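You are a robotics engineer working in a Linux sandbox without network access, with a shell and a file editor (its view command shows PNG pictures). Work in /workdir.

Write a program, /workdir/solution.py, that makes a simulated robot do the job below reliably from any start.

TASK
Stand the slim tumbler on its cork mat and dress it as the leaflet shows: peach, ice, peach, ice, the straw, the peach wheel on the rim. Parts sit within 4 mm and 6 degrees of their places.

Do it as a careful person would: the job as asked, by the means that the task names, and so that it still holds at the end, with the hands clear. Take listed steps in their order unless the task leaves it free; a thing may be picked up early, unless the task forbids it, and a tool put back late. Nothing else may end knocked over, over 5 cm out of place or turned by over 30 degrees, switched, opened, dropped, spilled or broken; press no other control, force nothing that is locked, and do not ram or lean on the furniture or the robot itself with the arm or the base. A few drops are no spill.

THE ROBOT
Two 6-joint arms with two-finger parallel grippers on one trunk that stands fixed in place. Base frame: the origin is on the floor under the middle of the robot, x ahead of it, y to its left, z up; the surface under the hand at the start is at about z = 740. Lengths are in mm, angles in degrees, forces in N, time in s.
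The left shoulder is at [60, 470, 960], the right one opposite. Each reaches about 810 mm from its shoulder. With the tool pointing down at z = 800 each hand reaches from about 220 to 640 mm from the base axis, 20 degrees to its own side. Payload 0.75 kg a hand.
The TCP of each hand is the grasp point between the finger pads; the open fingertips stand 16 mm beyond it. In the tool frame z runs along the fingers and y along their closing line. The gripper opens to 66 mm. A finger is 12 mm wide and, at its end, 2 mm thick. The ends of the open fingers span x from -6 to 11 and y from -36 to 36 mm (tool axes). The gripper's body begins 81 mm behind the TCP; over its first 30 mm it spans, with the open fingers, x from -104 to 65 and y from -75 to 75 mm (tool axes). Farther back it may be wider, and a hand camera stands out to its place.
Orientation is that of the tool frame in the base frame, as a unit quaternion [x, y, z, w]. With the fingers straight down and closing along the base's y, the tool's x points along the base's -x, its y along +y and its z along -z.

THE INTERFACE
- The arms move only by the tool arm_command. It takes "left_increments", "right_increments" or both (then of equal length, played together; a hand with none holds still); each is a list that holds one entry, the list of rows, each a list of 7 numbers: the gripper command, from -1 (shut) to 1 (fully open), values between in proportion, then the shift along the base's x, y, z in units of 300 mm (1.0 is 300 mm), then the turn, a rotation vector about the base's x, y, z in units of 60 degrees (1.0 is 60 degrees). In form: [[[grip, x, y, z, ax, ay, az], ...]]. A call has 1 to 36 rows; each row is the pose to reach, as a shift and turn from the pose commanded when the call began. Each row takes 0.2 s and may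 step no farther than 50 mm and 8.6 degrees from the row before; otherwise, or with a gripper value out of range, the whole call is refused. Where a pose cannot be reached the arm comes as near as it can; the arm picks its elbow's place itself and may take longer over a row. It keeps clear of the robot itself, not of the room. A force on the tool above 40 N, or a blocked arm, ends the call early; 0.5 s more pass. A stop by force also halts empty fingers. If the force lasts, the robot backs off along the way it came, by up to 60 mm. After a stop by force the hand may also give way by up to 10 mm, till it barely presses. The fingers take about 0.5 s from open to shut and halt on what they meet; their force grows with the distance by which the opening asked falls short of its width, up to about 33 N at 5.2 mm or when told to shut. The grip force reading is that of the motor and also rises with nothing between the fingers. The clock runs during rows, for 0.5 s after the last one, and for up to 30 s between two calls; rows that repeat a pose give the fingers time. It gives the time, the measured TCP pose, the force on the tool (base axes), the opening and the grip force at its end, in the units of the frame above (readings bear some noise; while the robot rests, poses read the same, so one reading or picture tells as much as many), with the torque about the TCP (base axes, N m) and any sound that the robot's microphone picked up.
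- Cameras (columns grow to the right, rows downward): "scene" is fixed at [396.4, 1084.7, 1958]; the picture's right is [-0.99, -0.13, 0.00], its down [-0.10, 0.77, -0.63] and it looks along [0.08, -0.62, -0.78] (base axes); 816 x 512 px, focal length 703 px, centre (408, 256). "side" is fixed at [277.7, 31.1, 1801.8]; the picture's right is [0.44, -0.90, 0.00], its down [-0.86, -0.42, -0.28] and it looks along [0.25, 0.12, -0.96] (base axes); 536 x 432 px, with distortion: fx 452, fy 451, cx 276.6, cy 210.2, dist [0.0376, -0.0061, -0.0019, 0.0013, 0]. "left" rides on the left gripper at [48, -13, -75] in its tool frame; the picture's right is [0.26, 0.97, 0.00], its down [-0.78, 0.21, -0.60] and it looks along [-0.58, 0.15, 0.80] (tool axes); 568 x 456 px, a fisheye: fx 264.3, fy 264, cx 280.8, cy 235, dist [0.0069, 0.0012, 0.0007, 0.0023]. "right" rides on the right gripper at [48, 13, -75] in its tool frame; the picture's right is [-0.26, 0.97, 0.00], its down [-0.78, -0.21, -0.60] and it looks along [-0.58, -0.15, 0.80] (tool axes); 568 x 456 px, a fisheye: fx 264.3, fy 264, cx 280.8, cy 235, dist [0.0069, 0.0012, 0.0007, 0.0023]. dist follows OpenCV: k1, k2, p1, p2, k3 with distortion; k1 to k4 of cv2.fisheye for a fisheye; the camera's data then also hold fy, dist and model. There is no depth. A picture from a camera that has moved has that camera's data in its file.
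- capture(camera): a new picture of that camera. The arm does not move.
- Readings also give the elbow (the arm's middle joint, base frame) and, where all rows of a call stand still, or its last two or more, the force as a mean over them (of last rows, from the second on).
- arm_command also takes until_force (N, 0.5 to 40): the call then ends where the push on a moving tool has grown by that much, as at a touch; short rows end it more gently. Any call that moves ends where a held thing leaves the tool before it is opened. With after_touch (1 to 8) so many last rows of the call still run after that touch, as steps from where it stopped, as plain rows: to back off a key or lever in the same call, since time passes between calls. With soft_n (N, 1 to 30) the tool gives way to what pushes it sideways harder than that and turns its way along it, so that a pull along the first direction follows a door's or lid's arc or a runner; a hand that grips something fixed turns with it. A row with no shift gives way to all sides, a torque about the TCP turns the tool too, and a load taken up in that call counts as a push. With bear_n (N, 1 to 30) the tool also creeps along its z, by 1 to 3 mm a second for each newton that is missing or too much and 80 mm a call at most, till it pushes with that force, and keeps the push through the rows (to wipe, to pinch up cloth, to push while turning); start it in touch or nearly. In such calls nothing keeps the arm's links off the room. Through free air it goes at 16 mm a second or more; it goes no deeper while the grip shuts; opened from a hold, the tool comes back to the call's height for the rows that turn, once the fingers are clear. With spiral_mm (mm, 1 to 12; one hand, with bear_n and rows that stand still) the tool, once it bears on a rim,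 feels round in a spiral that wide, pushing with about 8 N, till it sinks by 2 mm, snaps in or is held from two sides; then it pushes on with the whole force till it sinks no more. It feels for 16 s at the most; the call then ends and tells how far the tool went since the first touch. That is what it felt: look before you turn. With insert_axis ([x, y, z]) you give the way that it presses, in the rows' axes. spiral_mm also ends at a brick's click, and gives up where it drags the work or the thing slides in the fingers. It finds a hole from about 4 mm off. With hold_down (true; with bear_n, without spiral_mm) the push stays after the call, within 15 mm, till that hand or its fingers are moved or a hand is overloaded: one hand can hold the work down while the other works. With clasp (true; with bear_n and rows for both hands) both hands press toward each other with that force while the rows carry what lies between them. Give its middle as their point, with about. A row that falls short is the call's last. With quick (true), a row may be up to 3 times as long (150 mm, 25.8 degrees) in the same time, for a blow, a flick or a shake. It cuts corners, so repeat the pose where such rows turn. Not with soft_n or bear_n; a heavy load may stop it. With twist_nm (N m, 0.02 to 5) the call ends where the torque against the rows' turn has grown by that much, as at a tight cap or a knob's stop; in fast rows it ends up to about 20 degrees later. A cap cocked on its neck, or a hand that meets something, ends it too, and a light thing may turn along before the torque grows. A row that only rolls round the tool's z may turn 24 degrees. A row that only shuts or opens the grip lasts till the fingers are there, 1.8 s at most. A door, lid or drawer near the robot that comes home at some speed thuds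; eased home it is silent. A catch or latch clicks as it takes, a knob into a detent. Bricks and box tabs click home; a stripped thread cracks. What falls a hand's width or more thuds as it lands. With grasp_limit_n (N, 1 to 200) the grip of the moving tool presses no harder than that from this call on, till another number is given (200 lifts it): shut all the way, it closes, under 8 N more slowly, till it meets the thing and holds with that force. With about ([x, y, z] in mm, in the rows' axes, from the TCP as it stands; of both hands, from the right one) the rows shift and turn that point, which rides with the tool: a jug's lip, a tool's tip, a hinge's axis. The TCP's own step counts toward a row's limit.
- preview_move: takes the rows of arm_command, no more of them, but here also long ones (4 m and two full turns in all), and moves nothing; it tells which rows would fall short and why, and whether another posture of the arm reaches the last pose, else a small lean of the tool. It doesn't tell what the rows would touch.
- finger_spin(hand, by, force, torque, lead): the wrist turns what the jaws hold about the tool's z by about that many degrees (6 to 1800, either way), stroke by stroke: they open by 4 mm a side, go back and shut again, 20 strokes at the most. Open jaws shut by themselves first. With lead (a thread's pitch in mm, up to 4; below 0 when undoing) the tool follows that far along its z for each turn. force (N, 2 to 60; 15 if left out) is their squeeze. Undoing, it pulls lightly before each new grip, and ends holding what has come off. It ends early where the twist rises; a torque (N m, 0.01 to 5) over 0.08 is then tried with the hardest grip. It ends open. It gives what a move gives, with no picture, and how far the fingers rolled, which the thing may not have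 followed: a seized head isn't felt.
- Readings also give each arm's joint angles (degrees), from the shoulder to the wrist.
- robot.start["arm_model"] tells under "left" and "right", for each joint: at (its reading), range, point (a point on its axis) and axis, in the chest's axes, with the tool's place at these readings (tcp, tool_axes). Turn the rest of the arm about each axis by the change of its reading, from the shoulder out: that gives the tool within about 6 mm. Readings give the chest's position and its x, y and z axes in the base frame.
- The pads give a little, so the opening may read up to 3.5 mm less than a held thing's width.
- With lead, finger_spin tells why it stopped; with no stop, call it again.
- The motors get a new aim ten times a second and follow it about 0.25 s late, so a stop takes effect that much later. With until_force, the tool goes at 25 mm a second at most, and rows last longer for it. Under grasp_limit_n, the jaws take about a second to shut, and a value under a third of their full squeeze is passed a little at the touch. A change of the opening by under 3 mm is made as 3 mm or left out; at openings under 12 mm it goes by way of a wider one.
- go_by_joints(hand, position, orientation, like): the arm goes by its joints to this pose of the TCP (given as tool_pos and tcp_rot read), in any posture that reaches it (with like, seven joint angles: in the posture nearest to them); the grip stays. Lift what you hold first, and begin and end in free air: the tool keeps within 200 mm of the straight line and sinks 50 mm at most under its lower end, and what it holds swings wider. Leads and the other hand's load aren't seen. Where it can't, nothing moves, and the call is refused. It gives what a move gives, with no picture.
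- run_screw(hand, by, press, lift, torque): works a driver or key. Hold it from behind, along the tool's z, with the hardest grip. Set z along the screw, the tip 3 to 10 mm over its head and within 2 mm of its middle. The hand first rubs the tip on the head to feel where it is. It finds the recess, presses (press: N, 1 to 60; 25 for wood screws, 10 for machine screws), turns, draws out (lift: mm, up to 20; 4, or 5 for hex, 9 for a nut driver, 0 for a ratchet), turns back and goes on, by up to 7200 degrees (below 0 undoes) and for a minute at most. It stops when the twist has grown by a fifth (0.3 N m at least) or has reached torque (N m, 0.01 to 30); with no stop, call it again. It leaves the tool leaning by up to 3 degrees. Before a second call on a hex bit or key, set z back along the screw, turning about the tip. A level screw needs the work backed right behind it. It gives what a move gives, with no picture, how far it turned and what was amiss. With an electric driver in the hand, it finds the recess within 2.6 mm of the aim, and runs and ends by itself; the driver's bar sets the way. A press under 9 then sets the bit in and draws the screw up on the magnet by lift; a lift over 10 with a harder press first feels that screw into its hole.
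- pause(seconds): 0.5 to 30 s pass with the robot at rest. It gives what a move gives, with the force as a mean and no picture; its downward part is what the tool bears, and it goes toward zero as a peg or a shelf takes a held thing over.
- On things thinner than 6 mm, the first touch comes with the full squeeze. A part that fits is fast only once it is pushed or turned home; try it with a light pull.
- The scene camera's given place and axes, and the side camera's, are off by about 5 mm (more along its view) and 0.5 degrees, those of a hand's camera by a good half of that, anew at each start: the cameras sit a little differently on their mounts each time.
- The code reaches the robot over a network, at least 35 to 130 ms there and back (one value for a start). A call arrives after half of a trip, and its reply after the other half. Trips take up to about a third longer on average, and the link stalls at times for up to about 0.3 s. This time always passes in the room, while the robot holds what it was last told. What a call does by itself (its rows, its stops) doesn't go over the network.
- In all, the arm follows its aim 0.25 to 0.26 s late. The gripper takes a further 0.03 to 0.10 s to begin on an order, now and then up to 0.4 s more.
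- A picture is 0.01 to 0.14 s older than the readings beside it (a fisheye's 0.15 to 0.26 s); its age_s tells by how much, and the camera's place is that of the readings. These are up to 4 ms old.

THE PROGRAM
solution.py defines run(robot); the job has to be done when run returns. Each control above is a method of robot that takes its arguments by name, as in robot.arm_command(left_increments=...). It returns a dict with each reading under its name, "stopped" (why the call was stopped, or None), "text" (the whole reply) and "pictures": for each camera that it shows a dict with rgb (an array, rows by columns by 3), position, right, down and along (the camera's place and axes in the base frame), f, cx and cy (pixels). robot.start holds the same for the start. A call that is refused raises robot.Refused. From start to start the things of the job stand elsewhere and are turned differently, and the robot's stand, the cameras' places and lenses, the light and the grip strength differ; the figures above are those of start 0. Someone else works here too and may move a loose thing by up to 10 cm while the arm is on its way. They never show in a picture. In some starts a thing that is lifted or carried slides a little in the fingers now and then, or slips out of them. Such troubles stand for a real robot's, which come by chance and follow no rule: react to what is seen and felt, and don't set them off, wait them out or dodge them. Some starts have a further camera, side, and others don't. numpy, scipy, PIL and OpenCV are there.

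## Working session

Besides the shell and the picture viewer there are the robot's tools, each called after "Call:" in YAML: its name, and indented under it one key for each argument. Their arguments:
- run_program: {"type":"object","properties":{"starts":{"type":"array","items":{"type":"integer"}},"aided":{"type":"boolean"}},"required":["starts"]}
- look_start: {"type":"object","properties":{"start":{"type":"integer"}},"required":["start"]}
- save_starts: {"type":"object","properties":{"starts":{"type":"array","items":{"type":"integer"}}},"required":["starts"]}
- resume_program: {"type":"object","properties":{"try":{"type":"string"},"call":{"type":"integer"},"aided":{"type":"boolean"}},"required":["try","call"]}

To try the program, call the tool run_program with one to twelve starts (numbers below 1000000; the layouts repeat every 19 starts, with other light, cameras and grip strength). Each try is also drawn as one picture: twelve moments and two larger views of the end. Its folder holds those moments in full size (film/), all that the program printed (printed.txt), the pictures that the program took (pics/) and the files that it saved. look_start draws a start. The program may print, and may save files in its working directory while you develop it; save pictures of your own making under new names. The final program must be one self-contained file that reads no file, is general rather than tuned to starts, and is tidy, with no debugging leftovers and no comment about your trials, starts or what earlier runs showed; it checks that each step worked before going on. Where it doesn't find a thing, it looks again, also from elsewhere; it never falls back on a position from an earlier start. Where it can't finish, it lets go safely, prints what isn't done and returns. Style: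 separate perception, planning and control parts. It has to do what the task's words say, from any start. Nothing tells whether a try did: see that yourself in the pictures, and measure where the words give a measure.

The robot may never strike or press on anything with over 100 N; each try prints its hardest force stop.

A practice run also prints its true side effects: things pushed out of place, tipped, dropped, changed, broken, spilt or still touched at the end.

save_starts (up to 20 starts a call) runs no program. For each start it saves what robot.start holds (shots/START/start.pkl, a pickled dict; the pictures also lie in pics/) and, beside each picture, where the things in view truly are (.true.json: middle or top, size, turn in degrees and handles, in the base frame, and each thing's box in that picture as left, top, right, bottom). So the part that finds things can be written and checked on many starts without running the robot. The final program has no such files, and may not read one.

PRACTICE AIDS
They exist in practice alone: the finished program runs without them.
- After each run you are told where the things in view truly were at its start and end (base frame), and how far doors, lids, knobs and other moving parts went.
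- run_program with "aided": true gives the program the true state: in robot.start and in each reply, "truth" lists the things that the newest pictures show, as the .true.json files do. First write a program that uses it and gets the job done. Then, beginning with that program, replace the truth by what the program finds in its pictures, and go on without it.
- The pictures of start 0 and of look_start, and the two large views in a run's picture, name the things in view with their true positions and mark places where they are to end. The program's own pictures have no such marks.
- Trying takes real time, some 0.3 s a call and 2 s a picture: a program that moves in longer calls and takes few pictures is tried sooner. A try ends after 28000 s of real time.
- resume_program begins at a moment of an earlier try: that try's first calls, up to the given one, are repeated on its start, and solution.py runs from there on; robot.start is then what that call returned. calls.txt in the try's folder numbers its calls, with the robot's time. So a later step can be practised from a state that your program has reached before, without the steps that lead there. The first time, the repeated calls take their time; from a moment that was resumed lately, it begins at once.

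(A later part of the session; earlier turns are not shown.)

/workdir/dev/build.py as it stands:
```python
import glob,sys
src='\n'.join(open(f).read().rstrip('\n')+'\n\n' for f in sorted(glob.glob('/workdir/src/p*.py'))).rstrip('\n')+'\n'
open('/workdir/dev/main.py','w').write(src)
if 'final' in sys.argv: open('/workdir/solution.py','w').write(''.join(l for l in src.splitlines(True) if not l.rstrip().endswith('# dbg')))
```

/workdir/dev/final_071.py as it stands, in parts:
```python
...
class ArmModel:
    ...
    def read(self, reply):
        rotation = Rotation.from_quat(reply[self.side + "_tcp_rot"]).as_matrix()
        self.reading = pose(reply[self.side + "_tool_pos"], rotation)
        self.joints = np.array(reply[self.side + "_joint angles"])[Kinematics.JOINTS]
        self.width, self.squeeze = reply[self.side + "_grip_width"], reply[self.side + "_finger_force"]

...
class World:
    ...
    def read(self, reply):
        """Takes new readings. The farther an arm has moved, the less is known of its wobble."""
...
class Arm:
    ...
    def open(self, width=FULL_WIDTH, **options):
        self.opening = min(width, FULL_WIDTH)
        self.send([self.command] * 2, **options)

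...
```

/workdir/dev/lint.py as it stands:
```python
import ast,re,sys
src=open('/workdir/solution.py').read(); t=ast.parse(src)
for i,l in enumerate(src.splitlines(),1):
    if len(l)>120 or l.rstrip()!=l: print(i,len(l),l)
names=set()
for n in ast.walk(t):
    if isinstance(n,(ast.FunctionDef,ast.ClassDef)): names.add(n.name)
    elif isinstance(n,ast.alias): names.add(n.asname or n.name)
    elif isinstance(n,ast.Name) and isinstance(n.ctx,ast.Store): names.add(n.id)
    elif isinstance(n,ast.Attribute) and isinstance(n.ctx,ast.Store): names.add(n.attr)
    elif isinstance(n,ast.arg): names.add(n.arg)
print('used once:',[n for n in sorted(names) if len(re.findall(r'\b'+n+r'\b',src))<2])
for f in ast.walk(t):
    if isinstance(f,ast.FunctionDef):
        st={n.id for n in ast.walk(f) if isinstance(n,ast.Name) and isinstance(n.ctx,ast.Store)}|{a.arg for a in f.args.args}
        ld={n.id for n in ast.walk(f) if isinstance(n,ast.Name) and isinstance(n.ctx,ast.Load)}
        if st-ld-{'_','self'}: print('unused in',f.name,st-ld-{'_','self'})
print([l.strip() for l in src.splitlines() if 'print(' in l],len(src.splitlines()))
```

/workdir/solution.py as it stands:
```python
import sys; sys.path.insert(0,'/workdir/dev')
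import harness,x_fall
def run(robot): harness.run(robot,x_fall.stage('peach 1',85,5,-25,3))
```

```bash
cd /workdir && sed -i "s/0\[5-7\]\*/0[5-9]*/" dev/slides.py && (cd dev; python slides.py 080); python dev/build.py final && python dev/lint.py; awk 'length>120' solution.py | wc -l; grep -c dbg solution.py; wc -l solution.py; cp solution.py dev/final_081.py; diff dev/final_071.py solution.py | grep -c '^[<>]'; python -c "import ast;ast.parse(open('solution.py').read())"
```

```text
080_start3 p1 t2 t1 p1 t7@155 p3
080_start7 p1 t3 t1 p2 t6@149 p3
used once: ['__post_init__']
['print("Not done: the straw does not stand upright.")', 'print("Not done: the glass is not in the middle of its mat.")', 'print(f"Trying again, as {trouble}.")', 'print("Not done:", ", ".join(title for title, _ in steps[index:]))'] 1917
0
0
1917 solution.py
104
```

Call:
run_program:
  starts: [60,61,62,63,64,65,66,67,68,69]

```text
start 60: the program ran to its end; ended at 640 s after 558 calls; force stops 0; side effects: none; picture: runs/081_start60/film.png
truly, at the start (base frame, mm): rimmed cork mat middle [563.0, 213.0, 745.0], turned -118.0 degrees; slim sugared tumbler middle [519.0, 400.0, 820.0], turned -82.0 degrees; peach piece middle [405.0, 117.0, 764.0], turned -127.0 degrees; ice block middle [598.0, 549.0, 760.0], turned -62.0 degrees; peach piece middle [403.0, 49.0, 764.0], turned -147.0 degrees; ice block middle [618.0, 493.0, 760.0], turned -76.0 degrees; peach wheel middle [342.0, 29.0, 786.0], turned -139.0 degrees; striped straw middle [495.0, -83.0, 841.0], turned -134.0 degrees; garnish board middle [380.0, 62.0, 761.0], turned -139.0 degrees; wooden straw stand middle [494.0, -80.0, 765.0], turned -134.0 degrees; steel ice pan middle [610.0, 523.0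, 746.0], turned -70.0 degrees
truly, at the end (base frame, mm): rimmed cork mat middle [570.0, 169.0, 745.0], turned -107.0 degrees; slim sugared tumbler middle [572.0, 169.0, 825.0], turned -106.0 degrees; peach piece middle [575.0, 175.0, 833.0], turned -147.0 degrees; ice block middle [568.0, 163.0, 804.0], turned -113.0 degrees; peach piece middle [575.0, 169.0, 773.0], turned -18.0 degrees; ice block middle [574.0, 176.0, 864.0], turned -118.0 degrees; peach wheel middle [547.0, 180.0, 909.0], turned -23.0 degrees; striped straw middle [591.0, 161.0, 854.0], turned -67.0 degrees; leaflet middle [867.0, 157.0, 873.0], turned -105.0 degrees; garnish board middle [380.0, 62.0, 761.0], turned -139.0 degrees; wooden straw stand middle [495.0, -80.0, 765.0], turned -134.0 degrees; peach cube middle [349.0, -549.0, 753.0], turned -105.0 degrees; cocktail cherry middle [396.0, -561.0, 753.0], turned -78.0 degrees; square fruit dish middle [366.0, -579.0, 746.0], turned -105.0 degrees; peach cube middle [383.0, -609.0, 753.0], turned -87.0 degrees; steel ice pan middle [610.0, 523.0, 746.0], turned -70.0 degrees
Trying again, as the mat is not where it was.
Trying again, as the glass is not in the middle of its mat.

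start 61: the program ran to its end; ended at 501 s after 390 calls; force stops 0; side effects: none; picture: runs/081_start61/film.png
truly, at the start (base frame, mm): rimmed cork mat middle [574.0, 240.0, 745.0], turned -114.0 degrees; slim sugared tumbler middle [685.0, 383.0, 820.0], turned -123.0 degrees; peach piece middle [458.0, 144.0, 764.0], turned -99.0 degrees; ice block middle [592.0, 536.0, 760.0], turned -95.0 degrees; peach piece middle [489.0, 84.0, 764.0], turned -119.0 degrees; ice block middle [578.0, 478.0, 760.0], turned -109.0 degrees; peach wheel middle [444.0, 37.0, 786.0], turned -111.0 degrees; striped straw middle [574.0, -179.0, 841.0], turned -74.0 degrees; garnish board middle [462.0, 84.0, 761.0], turned -111.0 degrees; wooden straw stand middle [571.0, -178.0, 765.0], turned -74.0 degrees; steel ice pan middle [587.0, 508.0, 746.0], turned -103.0 degrees
truly, at the end (base frame, mm): rimmed cork mat middle [574.0, 240.0, 745.0], turned -114.0 degrees; slim sugared tumbler middle [573.0, 238.0, 825.0], turned -141.0 degrees; peach piece middle [577.0, 232.0, 834.0], turned -114.0 degrees; ice block middle [573.0, 233.0, 865.0], turned -112.0 degrees; peach piece middle [575.0, 237.0, 773.0], turned -46.0 degrees; ice block middle [572.0, 239.0, 804.0], turned 152.0 degrees; peach wheel middle [444.0, 37.0, 786.0], turned -111.0 degrees; striped straw middle [528.0, -157.0, 841.0], turned -38.0 degrees; wooden straw stand middle [532.0, -157.0, 765.0], turned -65.0 degrees; steel ice pan middle [587.0, 508.0, 746.0], turned -103.0 degrees; peach cube middle [349.0, -549.0, 753.0], turned -105.0 degrees; cocktail cherry middle [396.0, -561.0, 753.0], turned -78.0 degrees; square fruit dish middle [366.0, -579.0, 746.0], turned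 -105.0 degrees; peach cube middle [383.0, -609.0, 753.0], turned -87.0 degrees
Trying again, as the glass is not in the middle of its mat.
Trying again, as the straw is not where it was.
Trying again, as the straw is not where it was.
Trying again, as the straw is not where it was.
Trying again, as the straw is not where it was.
Trying again, as the straw is not where it was.
Trying again, as the straw is not where it was.
Trying again, as the straw is not where it was.
Trying again, as the straw is not where it was.
Not done: the straw, the wheel, the last look

start 62: the program ran to its end; ended at 682 s after 599 calls; force stops 0; side effects: none; picture: runs/081_start62/film.png
truly, at the start (base frame, mm): rimmed cork mat middle [565.0, 268.0, 745.0], turned -121.0 degrees; slim sugared tumbler middle [495.0, 384.0, 820.0], turned -97.0 degrees; peach piece middle [399.0, 113.0, 764.0], turned -114.0 degrees; ice block middle [565.0, 588.0, 760.0], turned -127.0 degrees; peach piece middle [413.0, 47.0, 764.0], turned -134.0 degrees; ice block middle [523.0, 546.0, 760.0], turned -141.0 degrees; peach wheel middle [357.0, 13.0, 786.0], turned -126.0 degrees; striped straw middle [569.0, -178.0, 841.0], turned -77.0 degrees; garnish board middle [387.0, 54.0, 761.0], turned -126.0 degrees; steel ice pan middle [546.0, 566.0, 746.0], turned -135.0 degrees; wooden straw stand middle [566.0, -177.0, 765.0], turned -77.0 degrees
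truly, at the end (base frame, mm): rimmed cork mat middle [565.0, 268.0, 745.0], turned -121.0 degrees; slim sugared tumbler middle [566.0, 268.0, 825.0], turned -106.0 degrees; peach piece middle [574.0, 264.0, 833.0], turned -114.0 degrees; ice block middle [560.0, 271.0, 864.0], turned 153.0 degrees; peach piece middle [564.0, 268.0, 773.0], turned 110.0 degrees; ice block middle [561.0, 272.0, 802.0], turned -73.0 degrees; peach wheel middle [587.0, 285.0, 909.0], turned 41.0 degrees; striped straw middle [551.0, 252.0, 854.0], turned 53.0 degrees; steel ice pan middle [546.0, 566.0, 746.0], turned -135.0 degrees; peach cube middle [349.0, -549.0, 753.0], turned -105.0 degrees; wooden straw stand middle [567.0, -177.0, 765.0], turned -77.0 degrees; cocktail cherry middle [396.0, -561.0, 753.0], turned -78.0 degrees; square fruit dish middle [366.0, -579.0, 746.0], turned -105.0 degrees; peach cube middle [383.0, -609.0, 753.0], turned -87.0 degrees
Trying again, as the glass is not in the middle of its mat.
Trying again, as a piece is in the straw's way.

start 63: the program ran to its end; ended at 582 s after 456 calls; force stops 0; side effects: none; picture: runs/081_start63/film.png
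truly, at the start (base frame, mm): rimmed cork mat middle [566.0, 216.0, 745.0], turned -112.0 degrees; slim sugared tumbler middle [550.0, 397.0, 820.0], turned -82.0 degrees; peach piece middle [459.0, 159.0, 764.0], turned -124.0 degrees; ice block middle [576.0, 610.0, 760.0], turned -63.0 degrees; peach piece middle [461.0, 92.0, 764.0], turned -144.0 degrees; ice block middle [594.0, 554.0, 760.0], turned -77.0 degrees; peach wheel middle [401.0, 68.0, 786.0], turned -136.0 degrees; striped straw middle [375.0, -70.0, 841.0], turned -136.0 degrees; wooden straw stand middle [375.0, -67.0, 765.0], turned -136.0 degrees; garnish board middle [437.0, 103.0, 761.0], turned -136.0 degrees
truly, at the end (base frame, mm): rimmed cork mat middle [566.0, 216.0, 745.0], turned -112.0 degrees; slim sugared tumbler middle [567.0, 215.0, 825.0], turned -102.0 degrees; peach piece middle [567.0, 209.0, 773.0], turned 167.0 degrees; ice block middle [573.0, 214.0, 802.0], turned -49.0 degrees; peach piece middle [571.0, 222.0, 832.0], turned -25.0 degrees; ice block middle [565.0, 208.0, 863.0], turned -114.0 degrees; peach wheel middle [590.0, 201.0, 909.0], turned -32.0 degrees; striped straw middle [550.0, 224.0, 854.0], turned -64.0 degrees; peach cube middle [349.0, -549.0, 753.0], turned -105.0 degrees; steel ice pan middle [586.0, 584.0, 746.0], turned -71.0 degrees; cocktail cherry middle [396.0, -561.0, 753.0], turned -78.0 degrees; wooden straw stand middle [377.0, -67.0, 765.0], turned -136.0 degrees; square fruit dish middle [366.0, -579.0, 746.0], turned -105.0 degrees; peach cube middle [383.0, -609.0, 753.0], turned -87.0 degrees

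start 64: the program ran to its end; ended at 549 s after 454 calls; force stops 0; side effects: none; picture: runs/081_start64/film.png
truly, at the start (base frame, mm): rimmed cork mat middle [543.0, 217.0, 745.0], turned -120.0 degrees; slim sugared tumbler middle [612.0, 392.0, 820.0], turned -141.0 degrees; peach piece middle [388.0, 139.0, 764.0], turned -111.0 degrees; ice block middle [515.0, 537.0, 760.0], turned -92.0 degrees; peach piece middle [405.0, 73.0, 764.0], turned -131.0 degrees; ice block middle [504.0, 479.0, 760.0], turned -106.0 degrees; peach wheel middle [351.0, 37.0, 786.0], turned -123.0 degrees; striped straw middle [469.0, -64.0, 841.0], turned -137.0 degrees; wooden straw stand middle [469.0, -62.0, 765.0], turned -137.0 degrees; garnish board middle [378.0, 79.0, 761.0], turned -123.0 degrees; steel ice pan middle [512.0, 509.0, 746.0], turned -100.0 degrees
truly, at the end (base frame, mm): rimmed cork mat middle [543.0, 217.0, 745.0], turned -120.0 degrees; slim sugared tumbler middle [544.0, 217.0, 825.0], turned -161.0 degrees; peach piece middle [539.0, 221.0, 832.0], turned -129.0 degrees; ice block middle [538.0, 219.0, 863.0], turned -117.0 degrees; peach piece middle [539.0, 216.0, 773.0], turned -11.0 degrees; ice block middle [547.0, 215.0, 803.0], turned -57.0 degrees; peach wheel middle [517.0, 224.0, 909.0], turned -16.0 degrees; striped straw middle [565.0, 210.0, 854.0], turned -64.0 degrees; steel ice pan middle [512.0, 509.0, 746.0], turned -100.0 degrees; peach cube middle [349.0, -549.0, 753.0], turned -105.0 degrees; cocktail cherry middle [396.0, -561.0, 753.0], turned -78.0 degrees; square fruit dish middle [366.0, -579.0, 746.0], turned -105.0 degrees; peach cube middle [383.0, -609.0, 753.0], turned -87.0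 degrees; wooden straw stand middle [469.0, -62.0, 765.0], turned -137.0 degrees
Trying again, as the wheel is not where it was.

start 65: the program ran to its end; ended at 643 s after 527 calls; force stops 0; side effects: none; picture: runs/081_start65/film.png
truly, at the start (base frame, mm): rimmed cork mat middle [598.0, 261.0, 745.0], turned -119.0 degrees; slim sugared tumbler middle [560.0, 421.0, 820.0], turned -118.0 degrees; peach piece middle [488.0, 102.0, 764.0], turned -122.0 degrees; ice block middle [691.0, 567.0, 760.0], turned -117.0 degrees; peach piece middle [492.0, 35.0, 764.0], turned -142.0 degrees; ice block middle [657.0, 519.0, 760.0], turned -131.0 degrees; peach wheel middle [432.0, 10.0, 786.0], turned -134.0 degrees; striped straw middle [484.0, -100.0, 841.0], turned -116.0 degrees; garnish board middle [467.0, 46.0, 761.0], turned -134.0 degrees; wooden straw stand middle [482.0, -97.0, 765.0], turned -116.0 degrees
truly, at the end (base frame, mm): rimmed cork mat middle [598.0, 261.0, 745.0], turned -119.0 degrees; slim sugared tumbler middle [601.0, 260.0, 825.0], turned -134.0 degrees; peach piece middle [595.0, 257.0, 831.0], turned -107.0 degrees; ice block middle [595.0, 259.0, 862.0], turned -117.0 degrees; peach piece middle [602.0, 260.0, 773.0], turned 12.0 degrees; ice block middle [604.0, 265.0, 803.0], turned -120.0 degrees; peach wheel middle [583.0, 281.0, 909.0], turned -51.0 degrees; striped straw middle [612.0, 244.0, 854.0], turned -69.0 degrees; peach cube middle [349.0, -549.0, 753.0], turned -105.0 degrees; cocktail cherry middle [396.0, -561.0, 753.0], turned -78.0 degrees; wooden straw stand middle [482.0, -97.0, 765.0], turned -115.0 degrees; square fruit dish middle [366.0, -579.0, 746.0], turned -105.0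 degrees; peach cube middle [383.0, -609.0, 753.0], turned -87.0 degrees; steel ice pan middle [677.0, 543.0, 746.0], turned -125.0 degrees
Trying again, as a piece is in the straw's way.

start 66: the program ran to its end; ended at 546 s after 457 calls; force stops 0; side effects: none; picture: runs/081_start66/film.png
truly, at the start (base frame, mm): rimmed cork mat middle [556.0, 233.0, 745.0], turned -69.0 degrees; slim sugared tumbler middle [545.0, 398.0, 820.0], turned -106.0 degrees; peach piece middle [396.0, 159.0, 764.0], turned -88.0 degrees; ice block middle [692.0, 527.0, 760.0], turned -137.0 degrees; peach piece middle [438.0, 106.0, 764.0], turned -108.0 degrees; ice block middle [643.0, 493.0, 760.0], turned -151.0 degrees; peach wheel middle [403.0, 51.0, 786.0], turned -100.0 degrees; striped straw middle [595.0, -93.0, 841.0], turned -82.0 degrees; garnish board middle [412.0, 101.0, 761.0], turned -100.0 degrees; wooden straw stand middle [593.0, -92.0, 765.0], turned -82.0 degrees; steel ice pan middle [670.0, 509.0, 746.0], turned -145.0 degrees
truly, at the end (base frame, mm): rimmed cork mat middle [556.0, 233.0, 745.0], turned -69.0 degrees; slim sugared tumbler middle [556.0, 233.0, 825.0], turned -124.0 degrees; peach piece middle [564.0, 230.0, 833.0], turned -25.0 degrees; ice block middle [551.0, 237.0, 864.0], turned 145.0 degrees; peach piece middle [558.0, 235.0, 773.0], turned -2.0 degrees; ice block middle [552.0, 238.0, 804.0], turned 155.0 degrees; peach wheel middle [579.0, 249.0, 909.0], turned 37.0 degrees; striped straw middle [540.0, 221.0, 854.0], turned 50.0 degrees; peach cube middle [349.0, -548.0, 753.0], turned -105.0 degrees; cocktail cherry middle [396.0, -561.0, 753.0], turned -78.0 degrees; square fruit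 dish middle [366.0, -579.0, 746.0], turned -105.0 degrees; peach cube middle [384.0, -609.0, 753.0], turned -87.0 degrees; steel ice pan middle [670.0, 509.0, 746.0], turned -145.0 degrees; wooden straw stand middle [594.0, -92.0, 765.0], turned -82.0 degrees
Trying again, as the glass is not in the middle of its mat.

start 67: the program ran to its end; ended at 613 s after 506 calls; force stops 0; side effects: none; picture: runs/081_start67/film.png
truly, at the start (base frame, mm): rimmed cork mat middle [575.0, 218.0, 745.0], turned -111.0 degrees; slim sugared tumbler middle [531.0, 345.0, 820.0], turned -105.0 degrees; peach piece middle [401.0, 129.0, 764.0], turned -113.0 degrees; ice block middle [593.0, 539.0, 760.0], turned -76.0 degrees; peach piece middle [417.0, 63.0, 764.0], turned -133.0 degrees; ice block middle [598.0, 480.0, 760.0], turned -90.0 degrees; peach wheel middle [362.0, 28.0, 786.0], turned -125.0 degrees; striped straw middle [542.0, -103.0, 841.0], turned -85.0 degrees; garnish board middle [391.0, 69.0, 761.0], turned -125.0 degrees; wooden straw stand middle [540.0, -101.0, 765.0], turned -85.0 degrees; steel ice pan middle [597.0, 511.0, 746.0], turned -84.0 degrees
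truly, at the end (base frame, mm): rimmed cork mat middle [575.0, 218.0, 745.0], turned -111.0 degrees; slim sugared tumbler middle [573.0, 218.0, 825.0], turned -117.0 degrees; peach piece middle [577.0, 224.0, 832.0], turned -109.0 degrees; ice block middle [570.0, 211.0, 802.0], turned -24.0 degrees; peach piece middle [572.0, 219.0, 773.0], turned 58.0 degrees; ice block middle [576.0, 224.0, 862.0], turned -117.0 degrees; peach wheel middle [600.0, 217.0, 909.0], turned -2.0 degrees; striped straw middle [550.0, 217.0, 854.0], turned 18.0 degrees; steel ice pan middle [597.0, 511.0, 746.0], turned -84.0 degrees; peach cube middle [349.0, -548.0, 753.0], turned -105.0 degrees; cocktail cherry middle [396.0, -561.0, 753.0], turned -78.0 degrees; square fruit dish middle [366.0, -579.0, 746.0], turned -105.0 degrees; wooden straw stand middle [538.0, -101.0, 765.0], turned -85.0 degrees; peach cube middle [384.0, -609.0, 753.0], turned -87.0 degrees

start 68: the program ran to its end; ended at 594 s after 475 calls; force stops 0; side effects: none; picture: runs/081_start68/film.png
truly, at the start (base frame, mm): rimmed cork mat middle [547.0, 252.0, 745.0], turned -104.0 degrees; slim sugared tumbler middle [663.0, 375.0, 820.0], turned -128.0 degrees; peach piece middle [472.0, 116.0, 764.0], turned -128.0 degrees; ice block middle [604.0, 519.0, 760.0], turned -92.0 degrees; peach piece middle [470.0, 49.0, 764.0], turned -148.0 degrees; ice block middle [593.0, 461.0, 760.0], turned -106.0 degrees; peach wheel middle [408.0, 30.0, 786.0], turned -140.0 degrees; striped straw middle [555.0, -102.0, 841.0], turned -113.0 degrees; garnish board middle [446.0, 62.0, 761.0], turned -140.0 degrees; wooden straw stand middle [553.0, -99.0, 765.0], turned -113.0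 degrees; steel ice pan middle [601.0, 491.0, 746.0], turned -100.0 degrees
truly, at the end (base frame, mm): rimmed cork mat middle [547.0, 252.0, 745.0], turned -104.0 degrees; slim sugared tumbler middle [546.0, 252.0, 825.0], turned -141.0 degrees; peach piece middle [540.0, 255.0, 832.0], turned -113.0 degrees; ice block middle [540.0, 254.0, 863.0], turned -112.0 degrees; peach piece middle [546.0, 253.0, 773.0], turned -83.0 degrees; ice block middle [548.0, 251.0, 803.0], turned -173.0 degrees; peach wheel middle [519.0, 252.0, 909.0], turned 0.0 degrees; striped straw middle [569.0, 253.0, 854.0], turned -22.0 degrees; peach cube middle [349.0, -548.0, 753.0], turned -105.0 degrees; cocktail cherry middle [396.0, -561.0, 753.0], turned -78.0 degrees; steel ice pan middle [601.0, 491.0, 746.0], turned -100.0 degrees; square fruit dish middle [366.0, -579.0, 746.0], turned -105.0 degrees; peach cube middle [384.0, -609.0, 753.0], turned -87.0 degrees; wooden straw stand middle [554.0, -100.0, 765.0], turned -113.0 degrees
Trying again, as the left arm was stopped: stopped in row 14 (left hand): the held thing left the tool; the commanded pose is now the measured one.
Trying again, as the left arm was stopped: stopped in row 13 (left hand): the held thing left the tool; the commanded pose is now the measured one.

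start 69: the program ran to its end; ended at 653 s after 539 calls; force stops 0; side effects: none; picture: runs/081_start69/film.png
truly, at the start (base frame, mm): rimmed cork mat middle [584.0, 279.0, 745.0], turned -128.0 degrees; slim sugared tumbler middle [686.0, 398.0, 820.0], turned -130.0 degrees; peach piece middle [391.0, 105.0, 764.0], turned -99.0 degrees; ice block middle [719.0, 579.0, 760.0], turned -120.0 degrees; peach piece middle [422.0, 45.0, 764.0], turned -119.0 degrees; ice block middle [682.0, 532.0, 760.0], turned -134.0 degrees; peach wheel middle [378.0, -3.0, 786.0], turned -111.0 degrees; striped straw middle [597.0, -68.0, 841.0], turned -66.0 degrees; garnish board middle [395.0, 44.0, 761.0], turned -111.0 degrees; wooden straw stand middle [594.0, -68.0, 765.0], turned -66.0 degrees
truly, at the end (base frame, mm): rimmed cork mat middle [584.0, 279.0, 745.0], turned -128.0 degrees; slim sugared tumbler middle [584.0, 279.0, 825.0], turned -143.0 degrees; peach piece middle [586.0, 287.0, 831.0], turned -99.0 degrees; ice block middle [590.0, 275.0, 803.0], turned 135.0 degrees; peach piece middle [591.0, 278.0, 773.0], turned 4.0 degrees; ice block middle [582.0, 284.0, 862.0], turned 154.0 degrees; peach wheel middle [597.0, 303.0, 909.0], turned 63.0 degrees; striped straw middle [574.0, 262.0, 854.0], turned 100.0 degrees; peach cube middle [349.0, -549.0, 753.0], turned -105.0 degrees; cocktail cherry middle [396.0, -561.0, 753.0], turned -78.0 degrees; square fruit dish middle [366.0, -579.0, 746.0], turned -105.0 degrees; peach cube middle [383.0, -609.0, 753.0], turned -87.0 degrees; wooden straw stand middle [596.0, -68.0, 765.0], turned -66.0 degrees; steel ice pan middle [703.0, 555.0, 746.0], turned -128.0 degrees
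Trying again, as the glass is not in the middle of its mat.
```

```bash
cd /workdir; ls runs | tail -15; ls runs/081_start61; cat runs/081_start61/printed.txt | tail -30; wc -l src/*
```

```text
079_start12
079_start4
079_start7
080_start3
080_start7
081_start60
081_start61
081_start62
081_start63
081_start64
081_start65
081_start66
081_start67
081_start68
081_start69
calls.txt
film
film.png
pics
printed.txt
solution.py
Trying again, as the glass is not in the middle of its mat.
Trying again, as the straw is not where it was.
Trying again, as the straw is not where it was.
Trying again, as the straw is not where it was.
Trying again, as the straw is not where it was.
Trying again, as the straw is not where it was.
Trying again, as the straw is not where it was.
Trying again, as the straw is not where it was.
Trying again, as the straw is not where it was.
Not done: the straw, the wheel, the last look
  166 src/p1_geometry.py
  648 src/p2_perception.py
  128 src/p3_eyes.py
  202 src/p4_planning.py
  131 src/p5_control.py
  655 src/p6_job.py
 1930 total
```

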